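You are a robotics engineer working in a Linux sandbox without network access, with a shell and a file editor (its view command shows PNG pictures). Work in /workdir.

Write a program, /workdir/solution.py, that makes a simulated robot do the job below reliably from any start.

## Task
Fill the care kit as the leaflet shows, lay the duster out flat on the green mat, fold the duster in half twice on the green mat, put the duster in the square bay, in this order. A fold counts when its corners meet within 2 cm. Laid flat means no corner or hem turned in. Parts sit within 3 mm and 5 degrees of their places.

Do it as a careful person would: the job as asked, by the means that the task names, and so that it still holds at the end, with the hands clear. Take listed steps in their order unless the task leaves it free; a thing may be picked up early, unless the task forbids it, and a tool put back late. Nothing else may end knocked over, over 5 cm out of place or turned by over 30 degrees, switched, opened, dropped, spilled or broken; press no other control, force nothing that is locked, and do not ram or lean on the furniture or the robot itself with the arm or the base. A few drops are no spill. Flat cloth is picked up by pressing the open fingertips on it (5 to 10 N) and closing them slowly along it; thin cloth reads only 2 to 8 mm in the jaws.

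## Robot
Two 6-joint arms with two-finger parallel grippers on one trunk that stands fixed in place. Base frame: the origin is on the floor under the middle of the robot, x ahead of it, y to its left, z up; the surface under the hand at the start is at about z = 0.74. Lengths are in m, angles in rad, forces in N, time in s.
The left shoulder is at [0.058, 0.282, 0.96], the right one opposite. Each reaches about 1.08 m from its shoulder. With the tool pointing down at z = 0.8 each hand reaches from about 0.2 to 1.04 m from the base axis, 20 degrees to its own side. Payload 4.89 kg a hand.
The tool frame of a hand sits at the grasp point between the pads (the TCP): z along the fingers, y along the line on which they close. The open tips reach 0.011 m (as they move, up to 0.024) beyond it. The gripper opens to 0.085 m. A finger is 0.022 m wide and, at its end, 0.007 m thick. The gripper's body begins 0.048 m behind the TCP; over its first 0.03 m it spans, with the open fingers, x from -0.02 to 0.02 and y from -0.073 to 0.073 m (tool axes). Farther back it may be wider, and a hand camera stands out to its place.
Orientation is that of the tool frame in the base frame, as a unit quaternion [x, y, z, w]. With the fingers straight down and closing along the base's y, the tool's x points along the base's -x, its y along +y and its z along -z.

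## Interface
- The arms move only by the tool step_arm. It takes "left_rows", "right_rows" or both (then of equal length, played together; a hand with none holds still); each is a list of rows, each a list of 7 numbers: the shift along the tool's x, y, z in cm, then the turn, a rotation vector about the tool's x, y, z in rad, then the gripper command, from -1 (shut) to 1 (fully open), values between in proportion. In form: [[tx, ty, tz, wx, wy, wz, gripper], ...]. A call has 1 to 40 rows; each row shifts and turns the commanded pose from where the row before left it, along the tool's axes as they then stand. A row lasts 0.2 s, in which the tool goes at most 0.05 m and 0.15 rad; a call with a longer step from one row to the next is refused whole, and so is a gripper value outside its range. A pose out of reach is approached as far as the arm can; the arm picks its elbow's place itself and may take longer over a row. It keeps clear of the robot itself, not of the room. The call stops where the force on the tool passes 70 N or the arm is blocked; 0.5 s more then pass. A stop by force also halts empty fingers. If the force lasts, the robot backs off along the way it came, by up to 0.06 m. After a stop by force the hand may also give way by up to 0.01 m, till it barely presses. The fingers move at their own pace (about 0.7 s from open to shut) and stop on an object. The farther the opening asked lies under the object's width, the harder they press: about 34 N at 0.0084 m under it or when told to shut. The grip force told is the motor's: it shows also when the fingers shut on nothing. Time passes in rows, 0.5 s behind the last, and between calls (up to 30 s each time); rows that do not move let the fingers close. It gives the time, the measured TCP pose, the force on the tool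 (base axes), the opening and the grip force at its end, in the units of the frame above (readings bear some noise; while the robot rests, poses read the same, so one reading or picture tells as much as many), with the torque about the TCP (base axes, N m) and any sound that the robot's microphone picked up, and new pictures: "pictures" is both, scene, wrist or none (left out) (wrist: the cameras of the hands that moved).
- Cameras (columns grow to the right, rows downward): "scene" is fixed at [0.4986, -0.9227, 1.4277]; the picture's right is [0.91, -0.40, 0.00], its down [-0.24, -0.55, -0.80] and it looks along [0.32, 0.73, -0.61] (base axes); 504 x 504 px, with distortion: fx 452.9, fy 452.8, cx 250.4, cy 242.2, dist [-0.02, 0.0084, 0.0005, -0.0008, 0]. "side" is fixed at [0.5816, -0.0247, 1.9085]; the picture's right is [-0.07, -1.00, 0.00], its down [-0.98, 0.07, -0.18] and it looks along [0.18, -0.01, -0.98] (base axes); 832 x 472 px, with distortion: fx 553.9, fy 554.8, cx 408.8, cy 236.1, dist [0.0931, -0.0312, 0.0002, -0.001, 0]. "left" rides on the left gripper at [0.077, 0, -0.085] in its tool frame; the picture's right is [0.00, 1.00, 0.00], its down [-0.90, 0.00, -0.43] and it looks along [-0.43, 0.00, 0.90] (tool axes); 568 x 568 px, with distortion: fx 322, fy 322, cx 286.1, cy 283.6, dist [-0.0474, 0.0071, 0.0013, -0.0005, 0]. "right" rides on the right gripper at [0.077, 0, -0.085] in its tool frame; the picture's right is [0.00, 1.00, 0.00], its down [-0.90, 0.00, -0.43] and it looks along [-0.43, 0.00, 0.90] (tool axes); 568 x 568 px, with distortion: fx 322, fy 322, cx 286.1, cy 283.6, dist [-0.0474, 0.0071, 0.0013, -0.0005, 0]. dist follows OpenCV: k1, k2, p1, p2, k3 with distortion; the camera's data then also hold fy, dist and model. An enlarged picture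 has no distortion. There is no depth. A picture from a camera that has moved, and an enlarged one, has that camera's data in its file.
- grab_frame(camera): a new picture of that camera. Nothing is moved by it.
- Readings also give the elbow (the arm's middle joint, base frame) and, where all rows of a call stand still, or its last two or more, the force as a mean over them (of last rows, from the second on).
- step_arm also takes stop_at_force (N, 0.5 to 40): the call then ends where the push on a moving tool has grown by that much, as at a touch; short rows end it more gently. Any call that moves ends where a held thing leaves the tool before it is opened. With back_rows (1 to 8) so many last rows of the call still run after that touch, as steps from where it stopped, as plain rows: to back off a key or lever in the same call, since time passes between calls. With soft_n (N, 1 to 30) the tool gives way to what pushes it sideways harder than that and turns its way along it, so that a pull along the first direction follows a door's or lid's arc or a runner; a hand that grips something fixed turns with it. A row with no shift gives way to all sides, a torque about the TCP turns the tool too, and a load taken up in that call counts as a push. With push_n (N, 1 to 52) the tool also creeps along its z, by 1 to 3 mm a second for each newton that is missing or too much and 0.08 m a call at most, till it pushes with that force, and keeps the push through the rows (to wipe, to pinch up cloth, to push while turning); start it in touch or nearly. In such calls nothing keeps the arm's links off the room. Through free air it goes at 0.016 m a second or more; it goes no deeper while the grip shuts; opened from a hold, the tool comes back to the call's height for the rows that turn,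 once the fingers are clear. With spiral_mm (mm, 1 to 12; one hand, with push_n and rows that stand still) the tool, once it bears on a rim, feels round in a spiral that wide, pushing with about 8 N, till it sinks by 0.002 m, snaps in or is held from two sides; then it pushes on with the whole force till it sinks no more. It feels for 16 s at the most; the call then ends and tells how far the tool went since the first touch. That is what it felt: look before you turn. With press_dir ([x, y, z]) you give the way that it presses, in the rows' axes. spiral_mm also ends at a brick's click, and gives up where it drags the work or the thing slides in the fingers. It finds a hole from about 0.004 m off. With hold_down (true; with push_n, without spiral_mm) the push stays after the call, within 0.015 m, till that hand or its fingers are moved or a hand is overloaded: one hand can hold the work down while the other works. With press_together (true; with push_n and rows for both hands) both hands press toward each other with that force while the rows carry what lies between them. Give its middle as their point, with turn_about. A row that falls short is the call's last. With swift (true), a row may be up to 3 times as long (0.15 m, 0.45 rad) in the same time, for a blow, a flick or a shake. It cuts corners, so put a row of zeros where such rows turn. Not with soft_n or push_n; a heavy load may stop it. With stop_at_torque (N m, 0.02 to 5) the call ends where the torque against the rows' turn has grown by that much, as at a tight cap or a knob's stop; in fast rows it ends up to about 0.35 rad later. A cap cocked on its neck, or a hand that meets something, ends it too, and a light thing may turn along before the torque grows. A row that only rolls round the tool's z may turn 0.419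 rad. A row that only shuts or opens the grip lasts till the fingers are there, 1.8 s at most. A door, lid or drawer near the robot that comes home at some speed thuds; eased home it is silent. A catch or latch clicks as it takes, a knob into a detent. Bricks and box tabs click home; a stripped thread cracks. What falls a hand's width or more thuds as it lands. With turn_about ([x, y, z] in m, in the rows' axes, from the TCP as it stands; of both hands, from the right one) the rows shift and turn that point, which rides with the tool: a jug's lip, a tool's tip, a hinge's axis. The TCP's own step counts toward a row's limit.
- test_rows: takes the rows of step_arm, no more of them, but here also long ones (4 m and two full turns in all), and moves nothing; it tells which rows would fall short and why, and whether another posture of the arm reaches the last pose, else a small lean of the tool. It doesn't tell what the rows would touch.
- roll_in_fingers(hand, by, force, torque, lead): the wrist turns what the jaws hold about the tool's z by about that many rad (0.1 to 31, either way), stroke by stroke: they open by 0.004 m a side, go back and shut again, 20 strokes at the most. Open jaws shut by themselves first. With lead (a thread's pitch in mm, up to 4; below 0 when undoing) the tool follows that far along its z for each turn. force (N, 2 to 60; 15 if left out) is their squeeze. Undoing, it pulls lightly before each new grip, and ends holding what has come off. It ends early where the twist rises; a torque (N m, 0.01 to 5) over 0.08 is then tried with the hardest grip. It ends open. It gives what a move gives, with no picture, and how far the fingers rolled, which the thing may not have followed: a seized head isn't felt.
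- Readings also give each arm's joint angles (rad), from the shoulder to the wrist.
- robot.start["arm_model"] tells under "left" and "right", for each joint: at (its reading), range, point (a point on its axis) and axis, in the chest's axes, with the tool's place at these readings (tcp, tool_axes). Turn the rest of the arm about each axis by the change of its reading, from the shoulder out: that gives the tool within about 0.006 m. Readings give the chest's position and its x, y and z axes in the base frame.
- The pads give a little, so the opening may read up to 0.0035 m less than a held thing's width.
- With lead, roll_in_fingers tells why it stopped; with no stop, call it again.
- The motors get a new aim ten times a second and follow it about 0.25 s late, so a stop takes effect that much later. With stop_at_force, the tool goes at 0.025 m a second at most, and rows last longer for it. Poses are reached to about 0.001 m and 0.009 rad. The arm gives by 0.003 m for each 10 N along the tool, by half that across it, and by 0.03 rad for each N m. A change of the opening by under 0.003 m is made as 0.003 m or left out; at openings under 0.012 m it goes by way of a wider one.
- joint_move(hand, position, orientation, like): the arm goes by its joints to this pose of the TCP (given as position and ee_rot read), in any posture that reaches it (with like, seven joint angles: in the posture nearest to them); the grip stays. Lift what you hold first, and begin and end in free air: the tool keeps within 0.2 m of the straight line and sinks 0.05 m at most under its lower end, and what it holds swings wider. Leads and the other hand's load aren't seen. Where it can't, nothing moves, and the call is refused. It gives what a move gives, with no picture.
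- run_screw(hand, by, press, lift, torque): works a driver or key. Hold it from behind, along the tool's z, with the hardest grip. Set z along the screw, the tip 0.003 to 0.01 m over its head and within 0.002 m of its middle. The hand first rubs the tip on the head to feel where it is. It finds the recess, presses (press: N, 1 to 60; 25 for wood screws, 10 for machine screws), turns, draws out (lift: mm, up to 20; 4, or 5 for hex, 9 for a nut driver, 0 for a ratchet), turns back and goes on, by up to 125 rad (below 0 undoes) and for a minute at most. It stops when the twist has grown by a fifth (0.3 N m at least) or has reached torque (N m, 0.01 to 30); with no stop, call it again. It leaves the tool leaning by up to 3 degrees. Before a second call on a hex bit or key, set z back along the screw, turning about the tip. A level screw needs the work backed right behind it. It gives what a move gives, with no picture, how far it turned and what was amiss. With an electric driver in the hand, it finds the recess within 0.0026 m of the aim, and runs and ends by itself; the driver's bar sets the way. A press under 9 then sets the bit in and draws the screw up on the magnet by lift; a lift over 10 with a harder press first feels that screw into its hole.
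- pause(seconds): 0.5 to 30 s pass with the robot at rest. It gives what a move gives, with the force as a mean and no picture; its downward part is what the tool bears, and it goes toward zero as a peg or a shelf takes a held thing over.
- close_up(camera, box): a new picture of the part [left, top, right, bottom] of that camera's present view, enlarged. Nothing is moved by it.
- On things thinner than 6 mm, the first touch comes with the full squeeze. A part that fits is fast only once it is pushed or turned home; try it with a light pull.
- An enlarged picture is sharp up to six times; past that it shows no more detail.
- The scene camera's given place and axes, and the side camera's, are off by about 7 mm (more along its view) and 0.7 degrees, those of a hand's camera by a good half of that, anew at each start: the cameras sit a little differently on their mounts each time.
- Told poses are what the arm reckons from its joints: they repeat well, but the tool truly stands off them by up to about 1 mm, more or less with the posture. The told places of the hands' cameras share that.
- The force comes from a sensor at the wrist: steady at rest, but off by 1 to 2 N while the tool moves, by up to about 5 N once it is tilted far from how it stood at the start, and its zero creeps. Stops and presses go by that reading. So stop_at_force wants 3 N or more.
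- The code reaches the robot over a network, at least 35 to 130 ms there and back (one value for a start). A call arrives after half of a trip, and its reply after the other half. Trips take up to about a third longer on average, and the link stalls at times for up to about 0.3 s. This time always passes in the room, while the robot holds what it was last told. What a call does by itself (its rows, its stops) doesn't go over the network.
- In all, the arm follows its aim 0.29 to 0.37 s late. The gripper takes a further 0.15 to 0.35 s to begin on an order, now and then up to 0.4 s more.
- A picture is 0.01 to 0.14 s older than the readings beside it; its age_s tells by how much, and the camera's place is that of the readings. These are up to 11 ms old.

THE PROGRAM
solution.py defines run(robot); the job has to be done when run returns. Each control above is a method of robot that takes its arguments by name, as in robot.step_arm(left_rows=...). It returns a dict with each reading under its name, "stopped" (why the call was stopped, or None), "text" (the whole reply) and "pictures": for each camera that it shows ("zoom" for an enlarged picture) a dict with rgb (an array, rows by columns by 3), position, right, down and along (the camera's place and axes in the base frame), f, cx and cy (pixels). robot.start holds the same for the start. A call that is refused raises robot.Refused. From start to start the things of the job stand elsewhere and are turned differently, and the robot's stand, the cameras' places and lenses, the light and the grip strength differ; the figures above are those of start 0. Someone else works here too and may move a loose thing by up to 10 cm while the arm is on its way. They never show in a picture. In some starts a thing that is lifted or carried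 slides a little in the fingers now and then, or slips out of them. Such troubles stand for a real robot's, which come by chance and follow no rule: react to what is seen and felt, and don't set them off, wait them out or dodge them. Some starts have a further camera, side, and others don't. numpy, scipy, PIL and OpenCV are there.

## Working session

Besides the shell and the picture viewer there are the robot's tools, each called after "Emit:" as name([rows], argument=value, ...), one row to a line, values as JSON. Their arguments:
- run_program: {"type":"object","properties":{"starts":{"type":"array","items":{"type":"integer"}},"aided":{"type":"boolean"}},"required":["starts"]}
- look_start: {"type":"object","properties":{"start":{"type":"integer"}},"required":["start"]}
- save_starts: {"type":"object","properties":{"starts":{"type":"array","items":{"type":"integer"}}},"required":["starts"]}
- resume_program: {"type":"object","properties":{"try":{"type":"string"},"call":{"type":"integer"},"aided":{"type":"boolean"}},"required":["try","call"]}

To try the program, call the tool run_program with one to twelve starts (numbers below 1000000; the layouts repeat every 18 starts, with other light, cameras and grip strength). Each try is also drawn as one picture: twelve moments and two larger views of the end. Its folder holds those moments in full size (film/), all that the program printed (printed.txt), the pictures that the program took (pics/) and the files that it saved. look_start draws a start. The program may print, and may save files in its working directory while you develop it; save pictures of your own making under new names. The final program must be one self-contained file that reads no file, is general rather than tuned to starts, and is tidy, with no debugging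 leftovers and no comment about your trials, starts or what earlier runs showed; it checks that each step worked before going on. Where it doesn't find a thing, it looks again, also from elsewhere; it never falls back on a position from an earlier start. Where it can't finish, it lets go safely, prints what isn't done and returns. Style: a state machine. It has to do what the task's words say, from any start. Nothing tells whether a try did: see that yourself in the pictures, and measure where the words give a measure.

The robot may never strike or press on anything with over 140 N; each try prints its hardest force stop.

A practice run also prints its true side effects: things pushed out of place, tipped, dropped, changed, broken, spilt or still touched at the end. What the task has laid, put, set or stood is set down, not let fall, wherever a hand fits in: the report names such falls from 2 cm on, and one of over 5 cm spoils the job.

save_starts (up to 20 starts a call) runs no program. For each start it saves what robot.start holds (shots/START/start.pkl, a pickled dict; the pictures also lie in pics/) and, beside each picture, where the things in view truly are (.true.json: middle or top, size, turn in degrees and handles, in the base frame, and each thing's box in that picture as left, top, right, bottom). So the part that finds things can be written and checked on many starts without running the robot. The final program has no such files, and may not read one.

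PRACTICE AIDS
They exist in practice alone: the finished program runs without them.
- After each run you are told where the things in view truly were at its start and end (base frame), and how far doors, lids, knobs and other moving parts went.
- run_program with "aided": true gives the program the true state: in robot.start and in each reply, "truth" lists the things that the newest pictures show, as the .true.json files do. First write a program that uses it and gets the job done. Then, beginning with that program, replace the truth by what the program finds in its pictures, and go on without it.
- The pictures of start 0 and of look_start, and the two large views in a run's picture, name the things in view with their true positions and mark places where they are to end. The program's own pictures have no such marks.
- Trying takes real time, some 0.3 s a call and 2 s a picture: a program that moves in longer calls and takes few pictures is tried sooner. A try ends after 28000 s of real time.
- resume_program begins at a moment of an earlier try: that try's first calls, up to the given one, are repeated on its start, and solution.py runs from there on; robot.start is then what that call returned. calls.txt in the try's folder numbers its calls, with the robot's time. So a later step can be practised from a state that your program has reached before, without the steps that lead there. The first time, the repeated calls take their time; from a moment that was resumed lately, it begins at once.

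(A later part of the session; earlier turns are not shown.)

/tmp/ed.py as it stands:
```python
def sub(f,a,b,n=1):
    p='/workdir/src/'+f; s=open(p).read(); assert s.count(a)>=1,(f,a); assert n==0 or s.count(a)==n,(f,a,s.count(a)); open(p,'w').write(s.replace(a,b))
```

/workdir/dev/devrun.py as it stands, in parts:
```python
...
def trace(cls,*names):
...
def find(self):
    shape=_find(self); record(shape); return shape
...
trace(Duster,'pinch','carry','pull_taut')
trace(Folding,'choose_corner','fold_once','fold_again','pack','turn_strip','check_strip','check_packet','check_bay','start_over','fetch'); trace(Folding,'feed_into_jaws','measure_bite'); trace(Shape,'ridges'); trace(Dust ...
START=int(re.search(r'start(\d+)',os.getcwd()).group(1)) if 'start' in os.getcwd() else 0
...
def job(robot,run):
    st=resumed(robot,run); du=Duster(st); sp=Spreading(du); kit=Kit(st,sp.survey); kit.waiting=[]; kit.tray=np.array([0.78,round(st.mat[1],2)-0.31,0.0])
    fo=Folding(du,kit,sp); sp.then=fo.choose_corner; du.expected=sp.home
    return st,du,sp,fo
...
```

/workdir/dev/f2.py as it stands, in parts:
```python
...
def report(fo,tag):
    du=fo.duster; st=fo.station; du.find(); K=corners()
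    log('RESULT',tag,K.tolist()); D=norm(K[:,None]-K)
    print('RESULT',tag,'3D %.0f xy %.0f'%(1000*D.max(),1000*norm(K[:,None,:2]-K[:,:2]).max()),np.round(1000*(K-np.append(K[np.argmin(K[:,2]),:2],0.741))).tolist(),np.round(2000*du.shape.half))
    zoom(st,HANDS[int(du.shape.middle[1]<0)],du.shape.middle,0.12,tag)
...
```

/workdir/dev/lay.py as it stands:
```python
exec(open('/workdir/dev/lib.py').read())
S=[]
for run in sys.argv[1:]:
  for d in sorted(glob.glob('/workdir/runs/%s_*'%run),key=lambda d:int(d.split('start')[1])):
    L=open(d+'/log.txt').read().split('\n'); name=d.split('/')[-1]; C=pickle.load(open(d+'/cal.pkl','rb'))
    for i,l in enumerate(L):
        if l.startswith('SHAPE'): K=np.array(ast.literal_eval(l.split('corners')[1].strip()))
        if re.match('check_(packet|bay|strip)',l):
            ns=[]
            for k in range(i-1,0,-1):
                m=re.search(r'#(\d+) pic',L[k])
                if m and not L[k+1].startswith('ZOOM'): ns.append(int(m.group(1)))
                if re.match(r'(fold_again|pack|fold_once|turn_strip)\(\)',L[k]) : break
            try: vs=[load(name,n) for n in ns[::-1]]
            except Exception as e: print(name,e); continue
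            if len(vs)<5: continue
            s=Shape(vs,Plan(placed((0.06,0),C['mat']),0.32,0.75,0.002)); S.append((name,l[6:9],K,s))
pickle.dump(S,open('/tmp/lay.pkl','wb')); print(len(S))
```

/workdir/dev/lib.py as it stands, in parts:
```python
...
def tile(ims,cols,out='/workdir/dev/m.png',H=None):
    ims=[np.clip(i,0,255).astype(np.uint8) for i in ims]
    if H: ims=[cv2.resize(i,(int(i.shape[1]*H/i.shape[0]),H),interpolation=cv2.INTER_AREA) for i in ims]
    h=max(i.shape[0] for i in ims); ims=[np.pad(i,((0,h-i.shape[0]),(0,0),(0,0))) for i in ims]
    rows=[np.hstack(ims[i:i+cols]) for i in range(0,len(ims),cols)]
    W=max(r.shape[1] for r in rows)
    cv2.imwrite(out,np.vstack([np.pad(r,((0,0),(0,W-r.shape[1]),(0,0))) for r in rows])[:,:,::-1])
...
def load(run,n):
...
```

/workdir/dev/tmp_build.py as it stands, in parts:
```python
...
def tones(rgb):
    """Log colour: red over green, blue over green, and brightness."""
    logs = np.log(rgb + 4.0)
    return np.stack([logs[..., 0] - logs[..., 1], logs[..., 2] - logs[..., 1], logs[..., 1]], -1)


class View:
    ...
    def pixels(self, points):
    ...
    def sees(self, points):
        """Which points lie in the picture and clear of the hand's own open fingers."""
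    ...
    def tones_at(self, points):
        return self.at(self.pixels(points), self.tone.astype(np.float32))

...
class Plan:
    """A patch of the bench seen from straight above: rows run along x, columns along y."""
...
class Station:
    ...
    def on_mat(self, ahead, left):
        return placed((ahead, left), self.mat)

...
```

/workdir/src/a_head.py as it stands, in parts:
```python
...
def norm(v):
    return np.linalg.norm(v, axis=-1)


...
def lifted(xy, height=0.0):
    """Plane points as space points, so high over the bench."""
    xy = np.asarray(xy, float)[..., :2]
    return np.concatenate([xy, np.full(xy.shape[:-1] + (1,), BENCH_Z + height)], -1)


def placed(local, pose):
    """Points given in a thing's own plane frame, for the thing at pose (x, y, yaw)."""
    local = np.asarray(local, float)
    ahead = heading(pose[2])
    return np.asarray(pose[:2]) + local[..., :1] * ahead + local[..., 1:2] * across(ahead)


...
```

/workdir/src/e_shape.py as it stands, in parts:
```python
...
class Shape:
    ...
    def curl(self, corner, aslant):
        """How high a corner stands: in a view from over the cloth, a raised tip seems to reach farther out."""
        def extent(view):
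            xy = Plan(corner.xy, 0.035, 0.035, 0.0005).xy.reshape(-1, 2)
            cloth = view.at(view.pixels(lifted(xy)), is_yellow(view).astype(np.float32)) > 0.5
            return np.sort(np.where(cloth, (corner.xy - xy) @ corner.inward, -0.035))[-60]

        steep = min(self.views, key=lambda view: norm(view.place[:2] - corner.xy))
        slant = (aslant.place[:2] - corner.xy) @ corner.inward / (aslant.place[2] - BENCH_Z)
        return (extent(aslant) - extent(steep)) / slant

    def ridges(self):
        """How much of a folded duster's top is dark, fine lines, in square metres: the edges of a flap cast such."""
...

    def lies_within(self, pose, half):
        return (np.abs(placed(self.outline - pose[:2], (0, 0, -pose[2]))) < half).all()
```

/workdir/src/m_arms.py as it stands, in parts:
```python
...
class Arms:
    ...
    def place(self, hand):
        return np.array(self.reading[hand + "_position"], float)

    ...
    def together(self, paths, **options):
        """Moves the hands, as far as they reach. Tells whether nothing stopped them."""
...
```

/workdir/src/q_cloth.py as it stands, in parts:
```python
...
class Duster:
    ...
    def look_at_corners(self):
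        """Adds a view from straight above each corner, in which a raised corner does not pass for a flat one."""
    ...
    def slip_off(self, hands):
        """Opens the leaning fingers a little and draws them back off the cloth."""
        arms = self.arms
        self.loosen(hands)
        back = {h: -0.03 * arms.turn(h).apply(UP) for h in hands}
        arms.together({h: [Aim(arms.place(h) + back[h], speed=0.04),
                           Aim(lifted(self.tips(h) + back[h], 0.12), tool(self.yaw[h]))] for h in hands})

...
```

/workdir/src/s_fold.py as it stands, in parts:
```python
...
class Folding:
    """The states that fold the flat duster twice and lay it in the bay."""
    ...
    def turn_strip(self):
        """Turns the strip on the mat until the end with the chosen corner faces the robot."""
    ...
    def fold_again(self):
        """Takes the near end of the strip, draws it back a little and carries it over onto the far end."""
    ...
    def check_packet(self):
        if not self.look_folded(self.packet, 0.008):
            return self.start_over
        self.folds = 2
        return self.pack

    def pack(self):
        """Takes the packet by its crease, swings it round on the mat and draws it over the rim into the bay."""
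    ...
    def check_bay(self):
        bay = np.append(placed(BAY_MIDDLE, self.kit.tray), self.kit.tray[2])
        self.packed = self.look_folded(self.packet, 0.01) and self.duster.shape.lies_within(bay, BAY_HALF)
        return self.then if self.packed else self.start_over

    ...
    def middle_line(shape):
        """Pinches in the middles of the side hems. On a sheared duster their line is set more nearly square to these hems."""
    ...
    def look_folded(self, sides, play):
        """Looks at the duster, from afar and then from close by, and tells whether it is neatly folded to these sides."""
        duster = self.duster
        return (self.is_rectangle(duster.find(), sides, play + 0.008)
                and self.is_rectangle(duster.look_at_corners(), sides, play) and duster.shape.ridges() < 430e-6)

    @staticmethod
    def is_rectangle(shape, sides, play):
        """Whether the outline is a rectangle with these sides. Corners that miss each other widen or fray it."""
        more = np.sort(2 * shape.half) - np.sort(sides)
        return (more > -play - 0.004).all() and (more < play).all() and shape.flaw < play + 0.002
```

```bash
cd /workdir; python3 - <<'E'
s=open('dev/lay.py').read()
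s=s.replace("S.append((name,l[6:9],K,s))","""pl=Plan((0,0),*(s.half+0.012),0.0005); P=lifted(placed(pl.xy,s.pose),0.01); S.append((name,l[6:9],K,s.pose,s.half,s.flaw,[(v.at(v.pixels(P),v.rgb).astype(np.uint8),v.sees(P),placed(v.place[:2]-s.pose[:2],(0,0,-s.pose[2])),v.place[2]) for v in vs]))""")
open('dev/lay.py','w').write(s)
E
time python3 dev/lay.py 060 061 074; cat > dev/lay2.py <<'E'
exec(open('/workdir/dev/lib.py').read())
S=pickle.load(open('/tmp/lay.pkl','rb')); ims=[]
for name,kind,K,pose,half,flaw,vs in S:
    if kind=='str': continue
    D=1000*norm(K[:,None]-K).max(); loc=placed(K[:,:2]-pose[:2],(0,0,-pose[2])); c=np.sign(loc.mean(0))
    v=min(vs[-4:],key=lambda v:norm(v[2]-c*half)); im=v[0].copy()
    for p in loc: q=(p+half+0.012)/0.0005; cv2.circle(im,(int(q[1]),int(q[0])),2,(255,0,255),-1)
    im=im[::int(-c[0]),::int(-c[1])][:200,:200].copy()
    cv2.putText(im,'%s %s D%.0f xy%.0f'%(name.split('start')[1],kind,D,1000*norm(loc[:,None]-loc).max()),(4,190),0,0.5,(255,255,255),1); ims.append(im)
tile(ims,10)
E
python3 dev/lay2.py
```

```text
85
real	0m34.954s
user	0m32.789s
sys	0m2.548s
```

View /workdir/dev/m.png

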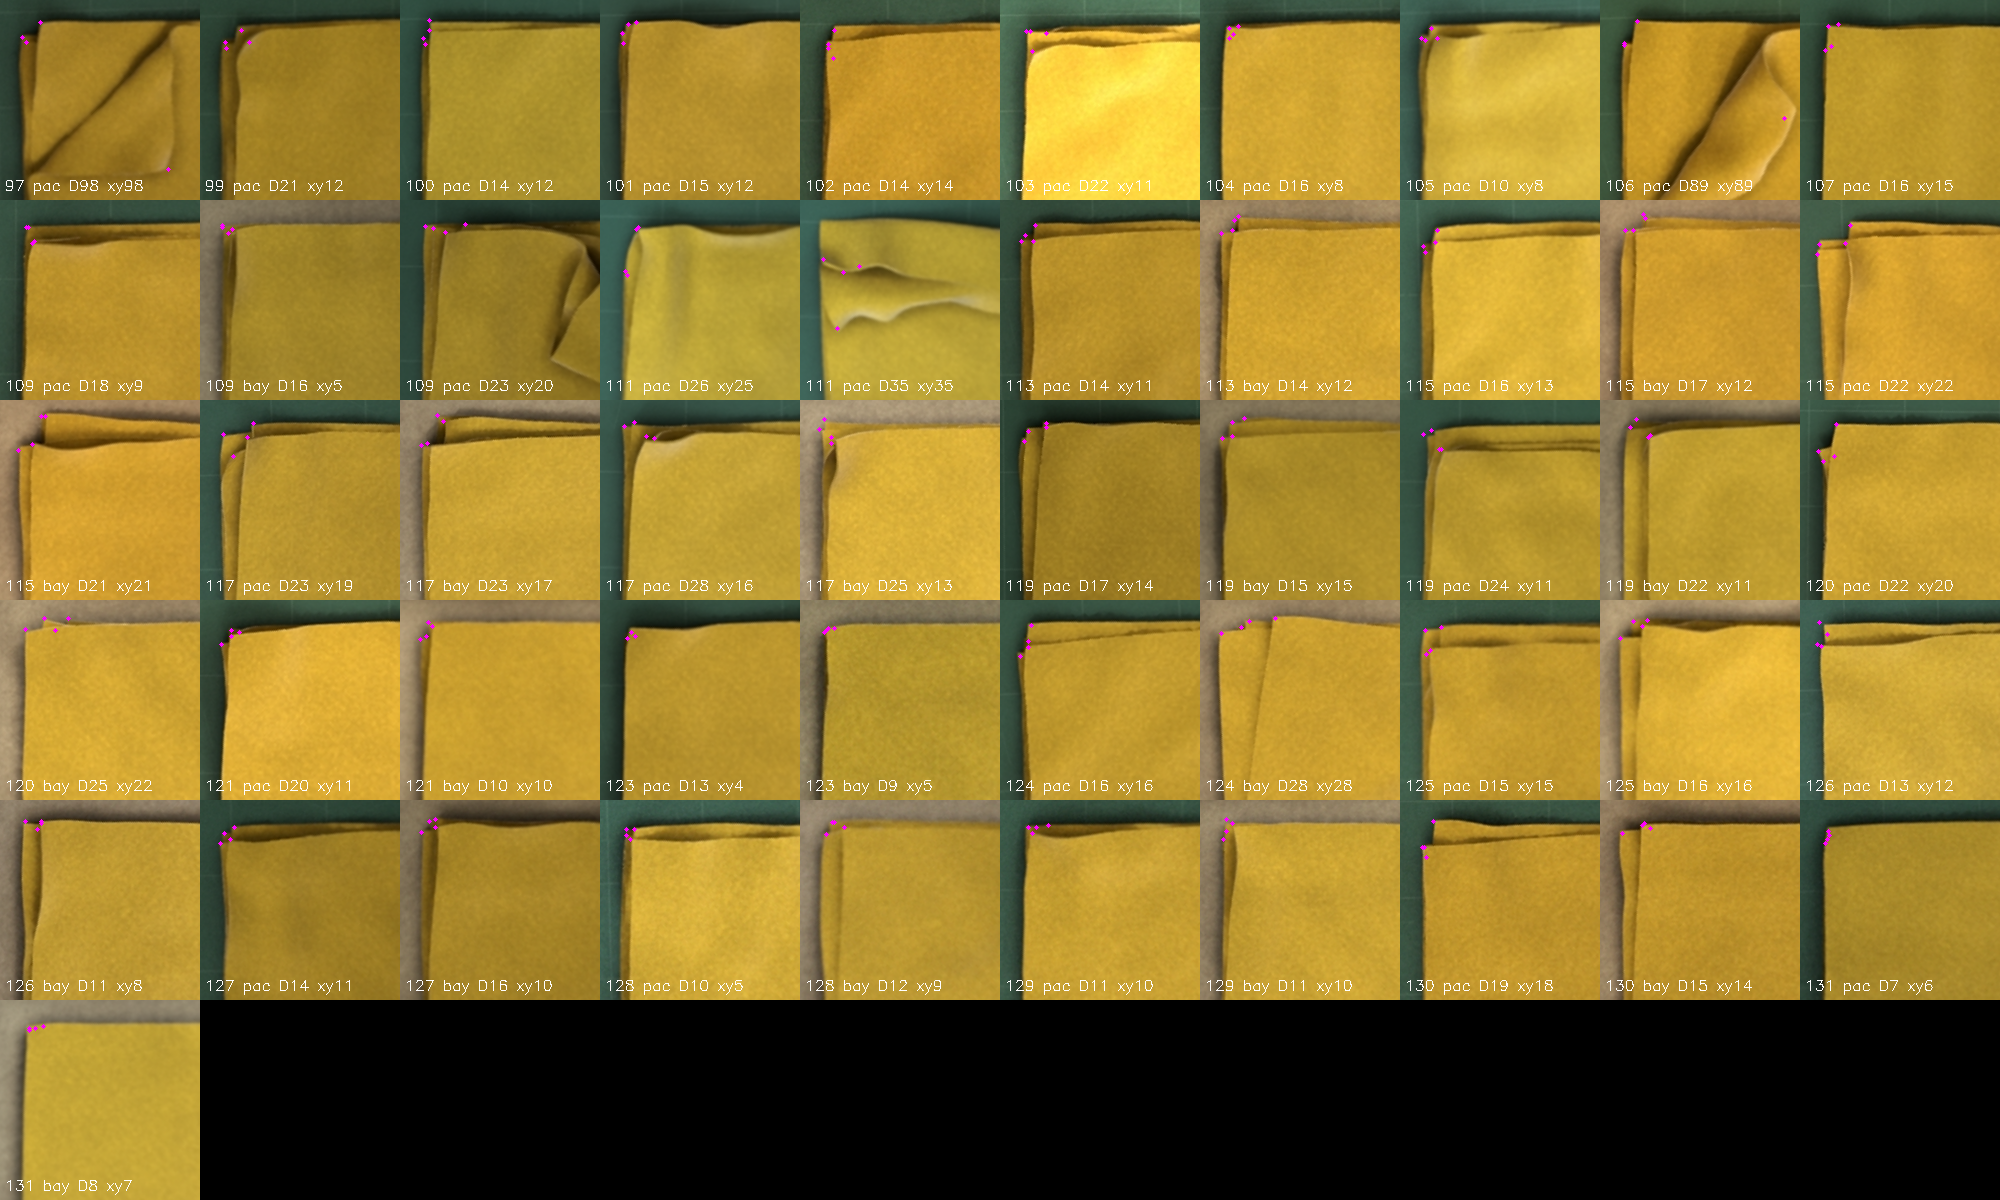

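```bash
cd /workdir; cat > dev/lay3.py <<'E'
exec(open('/workdir/dev/lib.py').read())
S=pickle.load(open('/tmp/lay.pkl','rb'))
depth=np.arange(0.008,0.05,0.0005)[:,None,None]; run=np.arange(0.012,0.056,0.001); slant=np.linspace(-0.25,0.25,11)[:,None]
for name,kind,K,pose,half,flaw,vs in S:
    D=1000*norm(K[:,None]-K).max(); loc=placed(K[:,:2]-pose[:2],(0,0,-pose[2])); xy=1000*norm(loc[:,None]-loc).max(); c0=np.sign(loc.mean(0))
    if kind=='str': xy=1000*np.sort(norm(loc[:,None]-loc),1)[:,1].max(); D=0
    out=[]
    for c in ((1,1),(1,-1),(-1,1),(-1,-1)):
        c=np.array(c); v=min(vs[-4:],key=lambda v:norm(v[2]-c*half)); L=tones(cv2.GaussianBlur(v[0].astype(np.float32),(0,0),1.0))[...,2]
        best=(0,0)
        for a,b in (np.eye(2),np.eye(2)[::-1]):
            P=c*(half-run[:,None]*a-(depth+slant*run)[...,None]*b); q=(P+half+0.012)/0.0005
            I=ndimage.map_coordinates(L,np.moveaxis(q,-1,0),order=1,mode='nearest')
            g=ndimage.gaussian_filter1d(I,1.5,axis=0,order=1)-ndimage.gaussian_filter1d(I,5,axis=0,order=1)
            r=np.abs(np.median(g,-1)); dd=depth[:,0]+slant[:,0]*0.012+0*r; mid=depth[:,0]+slant[:,0]*0.034+0*r
            r=np.where((dd>0.019)&(mid>0.015),r,0); i=np.unravel_index(r.argmax(),r.shape); best=max(best,(r[i]*1e4,dd[i]*1000))
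        out.append('%s%3.0f@%2.0f'%('*' if (c==c0).all() and kind!='str' else ' ',*best))
    print(name,kind,'D%3.0f xy%3.0f'%(D,xy),*out)
E
python3 dev/lay3.py
```

```text
060_start97 str D  0 xy  5   26@23   30@35   23@47   29@47
060_start97 pac D 98 xy 98 * 38@51   34@28   28@21   27@35
060_start99 str D  0 xy  3   31@30   26@30   25@47   29@41
060_start99 pac D 21 xy 12 * 29@23   28@20   35@47   30@46
060_start100 str D  0 xy  4   28@19   24@34   23@22   33@47
060_start100 pac D 14 xy 12 * 30@37   26@39   23@20   34@34
060_start101 str D  0 xy  5   28@36   26@28   25@27   30@29
060_start101 pac D 15 xy 12 * 29@45   31@44   27@44   33@25
060_start102 str D  0 xy  7   35@20   23@44   39@20   26@48
060_start102 pac D 14 xy 14 * 29@44   28@27   39@49   42@46
060_start103 str D  0 xy  8   25@50   26@27   29@30   26@37
060_start103 pac D 22 xy 11 * 96@19   25@22   30@49   31@27
060_start104 str D  0 xy  6   33@37   39@46   28@46   30@37
060_start104 pac D 16 xy  8 * 26@41   31@44   25@43   37@29
060_start105 str D  0 xy  5   25@36   28@39   24@48   31@31
060_start105 pac D 10 xy  8 * 34@48   37@27   23@20   35@45
060_start106 str D  0 xy  4   24@46   35@41   26@20   31@47
060_start106 pac D 89 xy 89 *105@46   31@34   59@47   38@46
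060_start107 str D  0 xy  5   33@48   31@37   26@19   35@37
060_start107 pac D 16 xy 15 * 31@34   33@39   28@34   29@27
061_start109 str D  0 xy  1   30@24   27@42   27@45   26@37
061_start109 pac D 18 xy  9 *123@21   30@41   36@29   28@27
061_start109 bay D 16 xy  5   29@37   31@27 * 29@42   27@28
061_start109 str D  0 xy 15   36@22   25@24   57@21   43@46
061_start109 pac D 23 xy 20  150@46 * 36@21   32@31   34@43
061_start111 str D  0 xy  3   27@27   24@38   25@49   24@42
061_start111 pac D 26 xy 25   25@32 * 41@34   32@31   24@28
061_start111 str D  0 xy  7   31@20  196@25   28@25   31@47
061_start111 pac D 35 xy 35  190@44 *387@46   26@31   20@47
061_start113 str D  0 xy  3   31@44   32@23   33@44   37@20
061_start113 pac D 14 xy 11 * 42@48   33@40   34@25   33@21
061_start113 bay D 14 xy 12   31@20   27@40 * 33@29   34@29
061_start113 str D  0 xy  8   32@47   55@47   33@42   32@27
061_start115 str D  0 xy  6   28@20   29@47   31@20   28@39
061_start115 pac D 16 xy 13 * 30@51   34@33   44@47   30@29
061_start115 bay D 17 xy 12   35@33   26@45 * 31@47   43@47
061_start115 str D  0 xy  6   26@35   27@34   33@29   35@48
061_start115 pac D 22 xy 22   26@39 * 73@21   36@47   31@49
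061_start115 bay D 21 xy 21 *253@20   30@47   29@21   34@25
061_start117 str D  0 xy 11   31@37   34@22   24@32   32@48
061_start117 pac D 23 xy 19   27@23 * 35@34   31@22   34@48
061_start117 bay D 23 xy 17 * 29@34   27@24   29@39   32@48
061_start117 str D  0 xy  7   26@45   26@48   28@44   29@22
061_start117 pac D 28 xy 16 * 27@38   29@47   22@43   35@43
061_start117 bay D 25 xy 13   31@49   25@43 * 32@19   29@46
061_start119 str D  0 xy  7   38@37   26@51   34@37   31@47
061_start119 pac D 17 xy 14 * 30@38   26@46   34@23   30@20
061_start119 bay D 15 xy 15   32@43   30@27 * 22@27   30@19
061_start119 str D  0 xy  7   31@42   24@22   39@29   33@22
061_start119 pac D 24 xy 11   75@20 *103@20   34@47   28@28
061_start119 bay D 22 xy 11 * 46@19   27@42   87@19   27@21
074_start120 str D  0 xy 16   28@46   33@51   28@39   35@46
074_start120 pac D 22 xy 20 * 32@25   30@24   31@27   32@47
074_start120 bay D 25 xy 22   30@22   36@48 * 26@28   33@45
074_start121 str D  0 xy  4   26@47   24@38   84@22   26@49
074_start121 pac D 20 xy 11 * 24@46   23@48   29@20   27@26
074_start121 bay D 10 xy 10   20@47   25@29 * 26@31   25@41
074_start122 str D  0 xy  4   78@21   25@36   25@46   41@46
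074_start123 str D  0 xy 11   30@36   34@48   25@31   29@27
074_start123 pac D 13 xy  4 * 25@35   35@47   31@43   31@42
074_start123 bay D  9 xy  5   32@30   39@28 * 39@31   33@46
074_start124 str D  0 xy 11   24@26   32@23   32@20   31@27
074_start124 pac D 16 xy 16 * 33@43   28@27   36@49   31@26
074_start124 bay D 28 xy 28   31@20   28@31 *264@22   33@34
074_start125 str D  0 xy 15   24@51   31@46   23@49   32@20
074_start125 pac D 15 xy 15  127@21 * 55@19   26@44   36@49
074_start125 bay D 16 xy 16 * 25@21   29@23   25@34   29@33
074_start126 str D  0 xy  6   35@36   28@46   30@43   31@47
074_start126 pac D 13 xy 12   27@20 *102@21   34@24   32@49
074_start126 bay D 11 xy  8 * 61@21   35@34   27@50   28@42
074_start127 str D  0 xy  7   29@19   26@35   22@29   33@48
074_start127 pac D 14 xy 11   20@35 * 28@49   38@25   31@20
074_start127 bay D 16 xy 10 * 25@36   30@22   27@27   40@27
074_start128 str D  0 xy  6   37@38   28@37   29@24   34@48
074_start128 pac D 10 xy  5 * 47@21   30@33   30@44   35@43
074_start128 bay D 12 xy  9   28@27   31@40 * 40@21   27@32
074_start129 str D  0 xy  8   27@44   35@48   29@29   29@49
074_start129 pac D 11 xy 10 * 29@20   34@25   32@19   32@36
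074_start129 bay D 11 xy 10   28@48   34@21 * 36@45   35@36
074_start130 str D  0 xy  9   29@47   40@49   31@48   32@30
074_start130 pac D 19 xy 18   24@30 * 39@21   31@27   38@36
074_start130 bay D 15 xy 14 * 38@43   31@43   32@45   35@28
074_start131 str D  0 xy  4   30@43   20@32   35@47   25@45
074_start131 pac D  7 xy  6 * 28@49   22@38   37@31   21@21
074_start131 bay D  8 xy  7   25@38   21@22 * 20@31   21@31
```

```bash
cd /workdir; cat > /tmp/e2.py <<'E'
exec(open('/tmp/ed.py').read())
sub('e_shape.py','''    def lies_within(self, pose, half):
''','''    def inner_hem(self):
        """How sharp a straight line runs near a corner, well inside the outline: a top layer that falls short shows so."""
        depth, slant, run = np.meshgrid(np.arange(0.008, 0.05, 0.0005), np.linspace(-0.25, 0.25, 11),
                                        np.arange(0.0, 0.044, 0.001), indexing="ij")
        lines = np.stack([0.012 + run, depth + slant * run], -1)
        inside, sharpest = (depth[..., 0] > 0.019) & (lines[..., 1].mean(-1) > 0.015), 0.0
        for signs in ((1, 1), (1, -1), (-1, 1), (-1, -1)):
            view = self.steepest_view(placed(self.half * signs, self.pose))
            for inset in (lines, lines[..., ::-1]):
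                light = view.tones_at(lifted(placed((self.half - inset) * signs, self.pose), 0.01)) @ LIGHT
                fine, coarse = (ndimage.gaussian_filter1d(light, width, axis=0, order=1) for width in (1.5, 5.0))
                sharpest = max(sharpest, np.abs(np.median(fine - coarse, -1))[inside].max())
        return sharpest

    def steepest_view(self, xy):
        return min(self.views, key=lambda view: norm(view.place[:2] - xy))

    def lies_within(self, pose, half):
''')
sub('e_shape.py','''        steep = min(self.views, key=lambda view: norm(view.place[:2] - corner.xy))
''','')
sub('e_shape.py','''extent(steep))''','''extent(self.steepest_view(corner.xy)))''')
sub('s_fold.py','''                and self.is_rectangle(duster.look_at_corners(), sides, play) and duster.shape.ridges() < 430e-6)''',
'''                and self.is_rectangle(duster.look_at_corners(), sides, play)
                and duster.shape.ridges() < 430e-6 and duster.shape.inner_hem() < 0.0145)''')
sub('q_cloth.py','''        arms.together({h: [Aim(arms.place(h) + back[h], speed=0.04),
''','''        arms.together({h: [Aim(arms.place(h) + back[h], speed=0.04), Aim(gap=0.032, rows=4),
''')
sub('../dev/devrun.py',"trace(Shape,'ridges')","trace(Shape,'ridges','inner_hem')")
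E
python3 /tmp/e2.py; grep -n "BAY_HALF\|TRAY_FLOOR\|RIM" src/d_tray.py | head; 
python3 - <<'E'
s=open('/workdir/dev/lay.py').read()
a=s.index('pl=Plan((0,0)'); b=s.index('\n',a)
s=s[:a]+"t=time.time(); print(name,l[6:9],'%.0f %.2fs'%(1e4*s.inner_hem(),time.time()-t), np.round([p.xy for p in Folding.middle_line(s).values()],3).tolist() if 0 else '')"+s[b:]
s=s[:s.index("pickle.dump(S")]
open('/workdir/dev/lay4.py','w').write(s)
E
python3 dev/lay4.py 061 074 | awk '$3>60'; cp dev/exp.py dev/exp_full.py; cat > dev/exp.py <<'E'
exec(open('/workdir/dev/f2.py').read())
def run(robot):
    st,du,sp,fo=job(robot,'060_start106'); du.expected=st.on_mat(-0.08,0.0); du.find(); fo.open_side=-1.0; fo.turn_strip(); fo.fold_again(); report(fo,'mat'); print(fo.check_packet()); fo.pack(); report(fo,'bay'); print(fo.check_bay(),fo.packed)
E
```

```text
6:TRAY_WALL, TRAY_HEIGHT, TRAY_FLOOR = 0.004, 0.022, 0.005
8:BAY_MIDDLE, BAY_HALF = np.array([-0.042, 0.0]), 0.1
33:    foot = np.where(rim[:, 0] > INSERT_EDGE, INSERT_HEIGHT, TRAY_FLOOR)
061_start109 pac 123 0.04s 
061_start109 pac 153 0.04s 
061_start111 str 193 0.05s 
061_start111 pac 419 0.05s 
061_start115 pac 78 0.04s 
061_start115 bay 263 0.04s 
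061_start119 pac 106 0.05s 
061_start119 bay 89 0.04s 
074_start121 str 85 0.04s 
074_start122 str 76 0.04s 
074_start124 bay 260 0.04s 
074_start125 pac 127 0.04s 
074_start126 pac 100 0.05s 
074_start126 bay 62 0.05s 
```

Emit:
resume_program(try="060_start106", call=326, aided=true)

```text
start 106: the program ran to its end; ended at 930 s after 74 calls; force stops 0; side effects: none; picture: runs/075_start106/film.png
truly, at the start (base frame, m): wax tin middle [0.688, 0.094, 0.753], turned -40.0 degrees; horsehair brush middle [0.665, 0.326, 0.756], turned -100.0 degrees; balm bottle middle [0.746, 0.391, 0.779], turned -36.0 degrees; edge slicker middle [0.801, 0.233, 0.771], turned -13.0 degrees; duster middle [0.927, 0.148, 0.759], its own corners [[0.879, 0.251, 0.741], [0.914, 0.148, 0.741], [1.045, 0.085, 0.747], [0.855, 0.149, 0.741]], 25% lying open; green mat top [0.79, -0.11, 0.74], turned -90.0 degrees; square bay top [0.738, -0.42, 0.745], turned -90.0 degrees; door lever middle [0.389, 0.672, 1.021], turned to -0.0 degrees (shut 0.0, open 40.0); care kit tray middle [0.78, -0.42, 0.751], turned -90.0 degrees
truly, at the end (base frame, m): wax tin middle [0.884, -0.353, 0.758], turned -42.0 degrees; horsehair brush middle [0.883, -0.409, 0.761], turned -90.0 degrees; balm bottle middle [0.883, -0.455, 0.784], turned -36.0 degrees; edge slicker middle [0.883, -0.497, 0.776], turned -11.0 degrees; duster middle [0.738, -0.418, 0.749], its own corners [[0.805, -0.348, 0.756], [0.802, -0.345, 0.746], [0.8, -0.343, 0.749], [0.805, -0.346, 0.75]], 27% lying open; green mat top [0.79, -0.11, 0.74], turned -90.0 degrees; square bay top [0.738, -0.419, 0.745], turned -90.0 degrees; care kit tray middle [0.78, -0.419, 0.751], turned -90.0 degrees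; care kit leaflet middle [1.147, -0.379, 0.873], turned -95.0 degrees; door lever middle [0.389, 0.672, 1.021], turned to -0.0 degrees (shut 0.0, open 40.0)
truly, parts that move: door lever turns from 0 (shut) to 40 (open) degrees: -0 at the start, -0 to -0 on the way, -0 at the end
RESULT mat 3D 12 xy 7 [[-3.0, -2.0, 11.0], [0.0, 0.0, 0.0], [2.0, 3.0, 4.0], [-2.0, -2.0, 5.0]] [150. 151.]
<bound method Folding.pack of <<run_path>.Folding object at 0x7f1d40e9e510>>
RESULT bay 3D 11 xy 7 [[3.0, -3.0, 15.0], [0.0, 0.0, 5.0], [-2.0, 2.0, 8.0], [3.0, -1.0, 9.0]] [152. 151.]
None True
```

```bash
cd /workdir; head -c 1200 runs/074_start124/calls.txt; echo; tail -3 runs/074_start124/calls.txt | cut -c1-300; ls runs/074_start124/pics | tail -5; cat src/p_kit.py
```

```text
1 3.1 s step_arm
2 6.5 s step_arm
3 6.6 s grab_frame
4 10.3 s step_arm
5 10.4 s grab_frame
6 15.4 s step_arm
7 15.5 s grab_frame
8 18.6 s step_arm
9 21.9 s step_arm
10 22.0 s grab_frame
11 25.7 s step_arm
12 25.8 s grab_frame
13 30.8 s step_arm
14 30.9 s grab_frame
15 33.6 s step_arm
16 33.7 s grab_frame
17 36.1 s step_arm
18 36.2 s grab_frame
19 39.0 s step_arm
20 39.1 s grab_frame
21 41.1 s step_arm
22 41.2 s grab_frame
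23 43.6 s step_arm
24 43.8 s grab_frame
25 45.9 s step_arm
26 46.3 s grab_frame
27 48.3 s step_arm
28 48.4 s grab_frame
29 50.4 s step_arm
30 51.9 s step_arm
31 54.0 s step_arm
32 59.5 s step_arm
33 61.4 s step_arm
34 64.2 s step_arm
35 67.6 s step_arm
36 70.9 s step_arm
37 71.0 s grab_frame
38 73.2 s step_arm
39 73.3 s grab_frame
40 76.3 s step_arm
41 76.4 s grab_frame
42 80.0 s step_arm
43 80.2 s grab_frame
44 82.3 s step_arm
45 83.6 s step_arm
46 85.5 s step_arm
47 88.7 s step_arm
48 90.8 s step_arm
49 92.3 s step_arm
50 97.9 s step_arm
51 99.6 s step_arm
52 100.7 s step_arm
53 101.8 s step_arm
54 102.9 s step_arm
55 104.0 s step_arm
56 105.1 s step_arm
57 106.7 s step_arm
58 109.0 s step_arm
59 110.9 s step_arm
60 112.4 s step_arm
61 114.7 s step_arm
62 116.6 
363 849.3 s step_arm
364 849.4 s grab_frame
365 852.4 s step_arm
413_right.png
414_zoom.json
414_zoom.png
416_right.json
416_right.png


# ---------------------------------------------------------------- filling the kit

Sighting = namedtuple("Sighting", "pose floor lying")
PLAY = 0.022
SKIM = 0.015


class Kit:
    """The states that put the four parts into their pockets, in the order of the leaflet."""

    def __init__(self, station, then):
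        self.station, self.arms, self.then = station, station.arms, then
        self.waiting = list(PARTS)
        self.seen = {}
        self.heap = np.zeros((0, 2))
        self.tray = None
        self.foot = 0.0
        self.tries = Counter()

    @property
    def part(self):
        return self.waiting[0]

    @property
    def body(self):
        """The measures of the part in work, as it now stands or lies."""
        return self.part.toppled() if self.seen[self.part].lying else self.part

    # ---- states

    def find_part(self):
        """Finds the next part and decides what it needs."""
        if not self.waiting:
            return self.check_kit
        self.tries[self.part] += 1
        if self.tries[self.part] > 16:
            raise Trouble("the %s cannot be brought into its pocket" % self.part.name)
        if self.tray is None:
            self.measure_tray()
        for hand, view in self.search():
            for xy in self.candidates(self.part, view):
                sighting = self.inspect(self.part, xy, view)
                if sighting is not None:
                    self.seen[self.part] = sighting
                    if not self.is_staged(sighting):
                        return self.stage_part
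                    return self.stand_part_up if sighting.lying else self.insert_part
        raise Trouble("the %s is not to be seen" % self.part.name)

    def stage_part(self):
        """Brings the part to a free spot on the mat, where the right hand can take it squarely."""
        pose, floor, _ = self.seen[self.part]
        hand = self.hand_for(pose)
        yaw, width = self.freest_grasp(pose, floor)
        if self.grasp(hand, pose, floor, yaw, width, look=not floor):
            self.bring_to_stage(hand, min(floor, TRAY_FLOOR))
        return self.find_part

    def insert_part(self):
        """Centres the part between the right hand's fingers, carries it over and seats it."""
        part, pose = self.part, self.seen[self.part].pose
        self.measure_tray(part)
        pocket = placed(part.pocket, self.tray)
        final = self.tray[2] + np.pi / 2 * part.round
        yaw = final if part.round else wrap(pose[2], np.pi)
        if not self.grasp("right", pose, 0.0, yaw - np.copysign(np.pi / 2, yaw), part.length):
            return self.find_part
        self.let_go("right", part.length, part.height - part.tips + 0.008)
        if not self.grasp("right", self.arms.place("right"), 0.0, yaw, part.width, look=False):
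            return self.find_part
        rest = self.arms.place("right")[2]
        if not self.carry("right", 0.0, pocket, tool(final)):
            return self.find_part
        if self.seat(pocket, tool(final), rest + TRAY_FLOOR):
            self.let_go("right", part.width - 0.014, part.height - part.tips + 0.012)
            return self.check_part
        self.bring_to_stage("right", TRAY_FLOOR)
        return self.find_part

    def check_part(self):
        """Presses lightly on the part: it is home if its top is at the right height, over its pocket."""
        top = BENCH_Z + TRAY_FLOOR + self.part.height + tip_reach(SHUT)
        self.arms.move("right", Aim(gap=SHUT))
        self.arms.move("right", Aim([*self.arms.place("right")[:2], top - 0.004], speed=CREEP / 2), stop_at_force=5)
        low_enough = self.arms.place("right")[2] < top + 0.0025
        if self.is_seated(self.part, self.view_pockets()) and low_enough:
            self.seen.pop(self.waiting.pop(0))
        else:
            self.seen[self.part] = Sighting(np.append(placed(self.part.pocket, self.tray), 0.0), TRAY_FLOOR, False)
        return self.find_part

    def check_kit(self):
        view = self.view_pockets()
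        self.heap = np.zeros((0, 2))
        self.waiting = [part for part in PARTS if not self.is_seated(part, view)]
        return self.find_part if self.waiting else self.then

    def stand_part_up(self):
        """Takes the lying part with the right hand aslant, and tips it upright on a free spot of the mat."""
        part, arms, pose = self.part, self.arms, self.seen[self.part].pose
        hold, spot = placed((0.032 - part.height / 2, 0.0), pose), self.free_spot()
        first = arm_bearing("right", hold) + np.clip(roll_of("right", hold, pose[2] + np.pi), -MOST_ROLL, MOST_ROLL)
        last = 2.8

        def aim(xy, height, yaw, lean=0.45, speed=CARRY):
            turn = leaning(lean * heading(yaw)) * tool(yaw)
            return Aim(lifted(xy, height) - turn.apply((tip_reach(part.width) - 0.004) * UP), turn, speed=speed)

        above = aim(hold, 0.06, first)
        self.station.rest("left")
        if (arms.move("right", *arms.approach("right", above.place, above.turn, part.width + PLAY)) and arms.reached("right", above)
                and arms.move("right", aim(hold, part.width / 2, first, speed=CREEP), stop_at_force=4)):
            arms.move("right", Aim(gap=part.width - 0.01))
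            way = zip(np.linspace(hold, spot, 6), np.linspace(first, last, 6), np.linspace(0.025, 0.04, 6))
            if abs(arms.width("right") - part.width) < 0.004 and arms.move(
                    "right", *(aim(xy, height, yaw) for xy, yaw, height in way),
                    *(aim(spot, 0.055, last, lean) for lean in np.linspace(0.45, 0.45 - np.pi / 2, 5))):
                arms.move("right", aim(spot, 0.02, last, 0.45 - np.pi / 2, CREEP / 2), stop_at_force=3)
                arms.move("right", Aim(gap=part.width + PLAY), Aim(),
                          Aim(arms.place("right") - 0.05 * arms.turn("right").apply(UP), speed=CARRY))
        self.lost("right", part.width)
        return self.find_part

    # ---- looking

    def search(self):
        """Pictures in which the part may be: first where it was last, then all over the bench."""
        last = self.seen.get(self.part)
        if last is not None and self.tries[self.part] > 1:
            hand = self.hand_for(last.pose)
            yield hand, self.station.look(hand, last.pose[:2] - (0.03, 0.0), 0.22)
        for hand, ahead, left, height, yaw in (
                ("left", -0.09, 0.33, 0.30, 0.0), ("right", -0.06, -0.15, 0.30, 0.0),
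                ("left", -0.02, 0.45, 0.26, 1.2), ("left", -0.02, 0.2, 0.26, -1.2),
                ("right", -0.04, -0.45, 0.28, 0.0), ("right", 0.03, -0.1, 0.28, 1.2)):
            view = self.station.look(hand, self.station.on_mat(ahead, left), height, yaw)
            self.note_obstacles(view)
            yield hand, view

    def bench_plan(self):
        return Plan(self.station.on_mat(0.02, 0.0), 0.25, 0.75, 0.004)

    def candidates(self, part, view):
        """Places where the view may show the part, best first."""
        fits = [max((fit_part(part, [view], xy, lying=lying) for lying in part.postures),
                    key=lambda fit: fit[2]) for xy in spot_part(part, view, self.bench_plan())]
        return [pose for pose, area, share in sorted(fits, key=lambda fit: -fit[2]) if share > 0.43 and area > 100]

    def note_obstacles(self, view):
        for part in self.waiting[1:]:
            for pose in self.candidates(part, view)[:1]:
                self.seen[part] = Sighting(pose, 0.0, False)
        plan = Plan(self.station.on_mat(0.05, 0.25), 0.27, 0.5, 0.01)
        points = lifted(plan.xy, 0.02)
        yellow = view.at(view.pixels(points), is_yellow(view).astype(np.float32)) * view.sees(points) > 0.5
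        self.heap = np.vstack([self.heap[~view.sees(lifted(self.heap, 0.02))],
                               plan.xy[morph(yellow, cv2.MORPH_OPEN, 1)]])

    def inspect(self, part, pose, wide_view):
        """Looks at a place from close by. Gives how the part stands or lies there, or None."""
        hand = self.hand_for(pose)
        views = [self.station.look(hand, pose[:2] + (0.03, 0.0), CLEAR), wide_view]
        floors = (0.0,)
        if self.over_tray(pose[:2], 0.02):
            views.append(self.station.look(hand, pose[:2] + (0.0, 0.03), CLEAR, np.pi / 2))
            floors = (0.0, TRAY_FLOOR, INSERT_HEIGHT, TRAY_HEIGHT + 0.004)[int(self.over_tray(pose[:2], 0.0)):]
        fits = [(*fit_part(part, views, pose[:2], floor, lying), floor, lying) for floor in floors for lying in part.postures]
        pose, _, share, floor, lying = max(fits, key=lambda fit: fit[2])
        if lying and part.grooved and not grooves_ahead(part, views[0], pose, floor):
            pose[2] += np.pi
        return Sighting(pose, floor, lying) if share > 0.48 else None

    def measure_tray(self, part=None):
        """Finds the tray; exactly so round the part's pocket."""
        station = self.station
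        for attempt in range(4):
            if self.tray is None or attempt:
                view = station.look("right", station.on_mat(-0.02 - 0.04 * (attempt // 2), -0.31), 0.25)
                rough = spot_tray(view, station.mat)
                self.tray = None if rough is None else fit_tray(view, rough, self.waiting)
            if self.tray is not None and part is not None:
                view = station.look("right", placed(part.pocket, self.tray), CLEAR, np.pi / 2 * (attempt % 2))
                self.tray = fit_tray(view, self.tray, self.waiting)
            if self.tray is not None:
                return
        raise Trouble("the tray is not to be seen")

    def view_pockets(self):
        for _ in range(2):
            view = self.station.look("right", placed((0.105, -0.015), self.tray), CLEAR + 0.01, self.tray[2])
            pose = fit_tray(view, self.tray, self.waiting[1:])
            if pose is not None:
                self.tray = pose
                break
            self.tray = None
            self.measure_tray()
        return view

    def is_seated(self, part, view):
        pocket = placed(part.pocket, self.tray)
        pose, _, share = fit_part(part, [view], pocket, TRAY_FLOOR)
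        return share > 0.5 and norm(pose[:2] - pocket) < 0.006

    # ---- planning

    def hand_for(self, pose):
        left = pose[1] - self.station.mat[1]
        return "right" if left < -0.1 or left < 0.1 and stretch_of("right", pose) < 0.87 else "left"

    def over_tray(self, xy, margin):
        local = placed(np.asarray(xy) - self.tray[:2], (0, 0, -self.tray[2]))
        return (np.abs(local) < TRAY_HALF + margin).all(-1)

    def obstacles(self):
        """All but the part in work, as upright cylinders: rows of x, y, radius, height."""
        rows = [(*xy, 0.008, 0.04) for xy in self.heap]
        rim = placed(box_outline(*TRAY_HALF, 16)[0], self.tray)
        step = placed(np.linspace((INSERT_EDGE, -0.1), (INSERT_EDGE, 0.1), 16), self.tray)
        rows += [(*xy, 0.002, TRAY_HEIGHT) for xy in rim] + [(*xy, 0.0, INSERT_HEIGHT) for xy in step]
        for part in PARTS:
            if part not in self.waiting:
                pose, floor = np.append(placed(part.pocket, self.tray), self.tray[2]), TRAY_FLOOR
            elif part is not self.part and part in self.seen:
                pose, floor, _ = self.seen[part]
            else:
                continue
            for along in np.linspace(-0.5, 0.5, 4) * (part.length - part.width):
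                rows.append((*placed((along, 0.0), pose), part.width / 2, floor + part.height))
        return np.array(rows)

    def room_at(self, xy):
        things = self.obstacles()
        return np.min(norm(things[:, :2] - xy[:2]) - things[:, 2])

    def free_spot(self):
        mat = self.station.mat
        spots = [placed((ahead, left - 0.3 * mat[1]), mat) for ahead in (-0.09, -0.04) for left in (-0.03, 0.02, -0.08)]
        return max(spots, key=lambda xy: min(self.room_at(xy), 0.11))

    def is_staged(self, sighting):
        pose, floor, lying = sighting
        return (floor == 0 and self.hand_for(pose) == "right" and self.room_at(pose) > 0.08
                and (not lying or norm(pose[:2] - self.free_spot()) < 0.07))

    def hand_room(self, xy, yaw, gap, tips, things):
        """For each obstacle, how far it stays from a hand with its tips so high at the places xy."""
        rise = things[:, 3] - tips
        span = np.interp(rise, (0.0, 0.03, 0.045, 0.06), (gap / 2 + 0.009, gap / 2 + 0.012, gap / 2 + 0.03, 0.072))
        half = np.column_stack([np.interp(rise, (0.03, 0.06), (0.012, 0.02)), span])
        local = placed(things[:, :2] - np.asarray(xy)[..., None, :2], (0, 0, -yaw))
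        return np.where(rise > -0.003, norm(np.maximum(np.abs(local) - half, 0)) - things[:, 2], 1.0)

    def freest_grasp(self, pose, floor):
        """The hand's yaw that leaves most room to the neighbours, and the width held at that yaw.

        Where it can, it holds across the way to go: should the part slip out, no finger then runs into it.
        """
        part, things, going = self.body, self.obstacles(), bearing(self.free_spot() - pose[:2])
        if part.round:
            choices = [(yaw, part.width, 0.004 * abs(wrap(yaw - going, np.pi))) for yaw in np.radians(np.arange(-105, 106, 15))]
        else:
            choices = [(wrap(pose[2], np.pi), part.width, 0.0), (wrap(pose[2] + np.pi / 2, np.pi), part.length, 0.02)]
        return max(choices, key=lambda c: min(
            0.025, self.hand_room(pose, c[0], min(c[1] + PLAY, OPEN), floor + part.tips, things).min()) - c[2])[:2]

    def way(self, start, goal, yaws):
        """A short, low way for the held part: its places, and how high its foot must be at each."""
        part, things = self.body, self.obstacles()
        best = None
        for bend in np.vstack([[(start + goal) / 2], Plan((start + goal) / 2, 0.2, 0.2, 0.04).xy.reshape(-1, 2)]):
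            if not -0.17 < bend[0] - self.station.mat[0] < 0.12:
                continue
            way = np.vstack([np.linspace(start, bend, 13)[:-1], np.linspace(bend, goal, 13)])
            room = norm(things[:, :2] - way[:, None]) - things[:, 2] - part.length / 2
            for yaw in yaws:
                room = np.minimum(room, self.hand_room(way, yaw, part.width, part.tips + SKIM, things))
            tight = room < np.minimum(0.015, np.minimum(room[0], room[-1]) - 0.003).clip(0.003)
            heights = ndimage.maximum_filter1d(np.max(tight * things[:, 3], 1), 3) + SKIM
            cost = np.sum(norm(np.diff(way, axis=0)) * (1 + 60 * heights[1:]))
            if best is None or cost < best[0]:
                best = cost, way, heights
        return best[1:]

    # ---- handling

    def grasp(self, hand, pose, floor, yaw, width, look=True):
        """Takes hold of the part from above. Tells whether the fingers hold it."""
        part, arms, gap = self.body, self.arms, min(width + PLAY, OPEN)
        place = lifted(pose, floor + part.tips + tip_reach(width))
        above = place + (part.height - part.tips + 0.008) * UP
        self.station.make_room(hand, place)
        far = bool(norm(arms.place(hand) - above) > 0.02)
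        if not arms.move(hand, *arms.approach(hand, above, tool(yaw), gap) * far, Aim(above, tool(yaw), gap)):
            return False
        if look:
            now, _, share = fit_part(self.part, [self.station.snap(hand)], pose[:2], floor, self.seen[self.part].lying)
            if share < 0.43 or norm(now[:2] - pose[:2]) > 0.005:
                return False
        free = arms.move(hand, Aim(place, speed=CREEP), stop_at_force=4)
        if free or floor and arms.place(hand)[2] < above[2] - 0.013:
            arms.move(hand, Aim(arms.place(hand) + 0.001 * (not free) * UP, gap=width - 0.01))
            if abs(arms.width(hand) - width) < 0.004:
                return True
        self.let_go(hand, width)
        return False

    def let_go(self, hand, width, rise=None):
        here = self.arms.place(hand)
        rise = BENCH_Z + CLEAR - here[2] if rise is None else rise
        self.arms.move(hand, Aim(gap=min(width + PLAY, OPEN)), Aim(), Aim(here + max(rise, 0) * UP, speed=CARRY))

    def carry(self, hand, floor, goal, turn=None):
        """Carries the held part, whose foot is floor high now, until it hangs low over goal."""
        arms = self.arms
        start, width = arms.place(hand), arms.width(hand)
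        self.station.make_room(hand, goal)
        turns = [arms.turn(hand)] + [turn] * (turn is not None)
        way, heights = self.way(start[:2], goal, [yaw_of(t) for t in turns])
        heights[0] = max(heights[0], floor + SKIM * (floor <= TRAY_FLOOR))
        heights = np.maximum(heights, self.over_tray(way, self.body.length / 2) * (TRAY_HEIGHT + SKIM + 0.002))
        places = np.column_stack([way, start[2] - floor + heights])
        keep = [0] + [i for i in range(1, len(way) - 1) if norm(places[i - 1] + places[i + 1] - 2 * places[i]) > 1e-6]
        aims = [Aim(place, turn if i else None, speed=CARRY) for i, place in enumerate(places[keep + [-1]])]
        if arms.move(hand, *aims) and abs(arms.width(hand) - width) < 0.003:
            self.foot = heights[-1]
            return True
        self.lost(hand, width)
        return False

    def lost(self, hand, width):
        """The part has left the fingers: they open and rise, and it will be sought below them."""
        here = self.arms.place(hand)[:2]
        self.seen[self.part] = Sighting(np.append(here, 0.0), 0.0, False)
        self.let_go(hand, width)
        if self.over_tray(here, 0.03):
            self.tray = None

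    def bring_to_stage(self, hand, floor):
        """Sets the held part down on a free spot of the mat that both hands reach."""
        arms = self.arms
        width = arms.width(hand)
        if self.carry(hand, floor, self.free_spot()):
            arms.move(hand, Aim(arms.place(hand) - (self.foot + 0.03) * UP, speed=CREEP), stop_at_force=3)
            self.lost(hand, width)

    def seat(self, pocket, turn, level):
        """Lowers the held part into its pocket; level is the TCP's height with the part home."""
        arms, width = self.arms, self.arms.width("right")

        def sunk():
            return arms.place("right")[2] < level + 0.007 and abs(arms.width("right") - width) < 0.003

        mouth = np.append(pocket, level + INSERT_HEIGHT - TRAY_FLOOR + 0.004)
        arms.move("right", Aim(mouth, turn, speed=CREEP), stop_at_force=3)
        arms.settle("right", np.append(pocket, arms.place("right")[2]), turn, 0.0004)
        arms.move("right", Aim(arms.place("right") - 0.02 * UP, speed=CREEP / 2), stop_at_force=4)
        if not sunk():
            arms.move("right", Aim(rows=8), push_n=8)
        if not sunk():
            arms.move("right", Aim(rows=3), push_n=8, spiral_mm=4)
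        return sunk()
```

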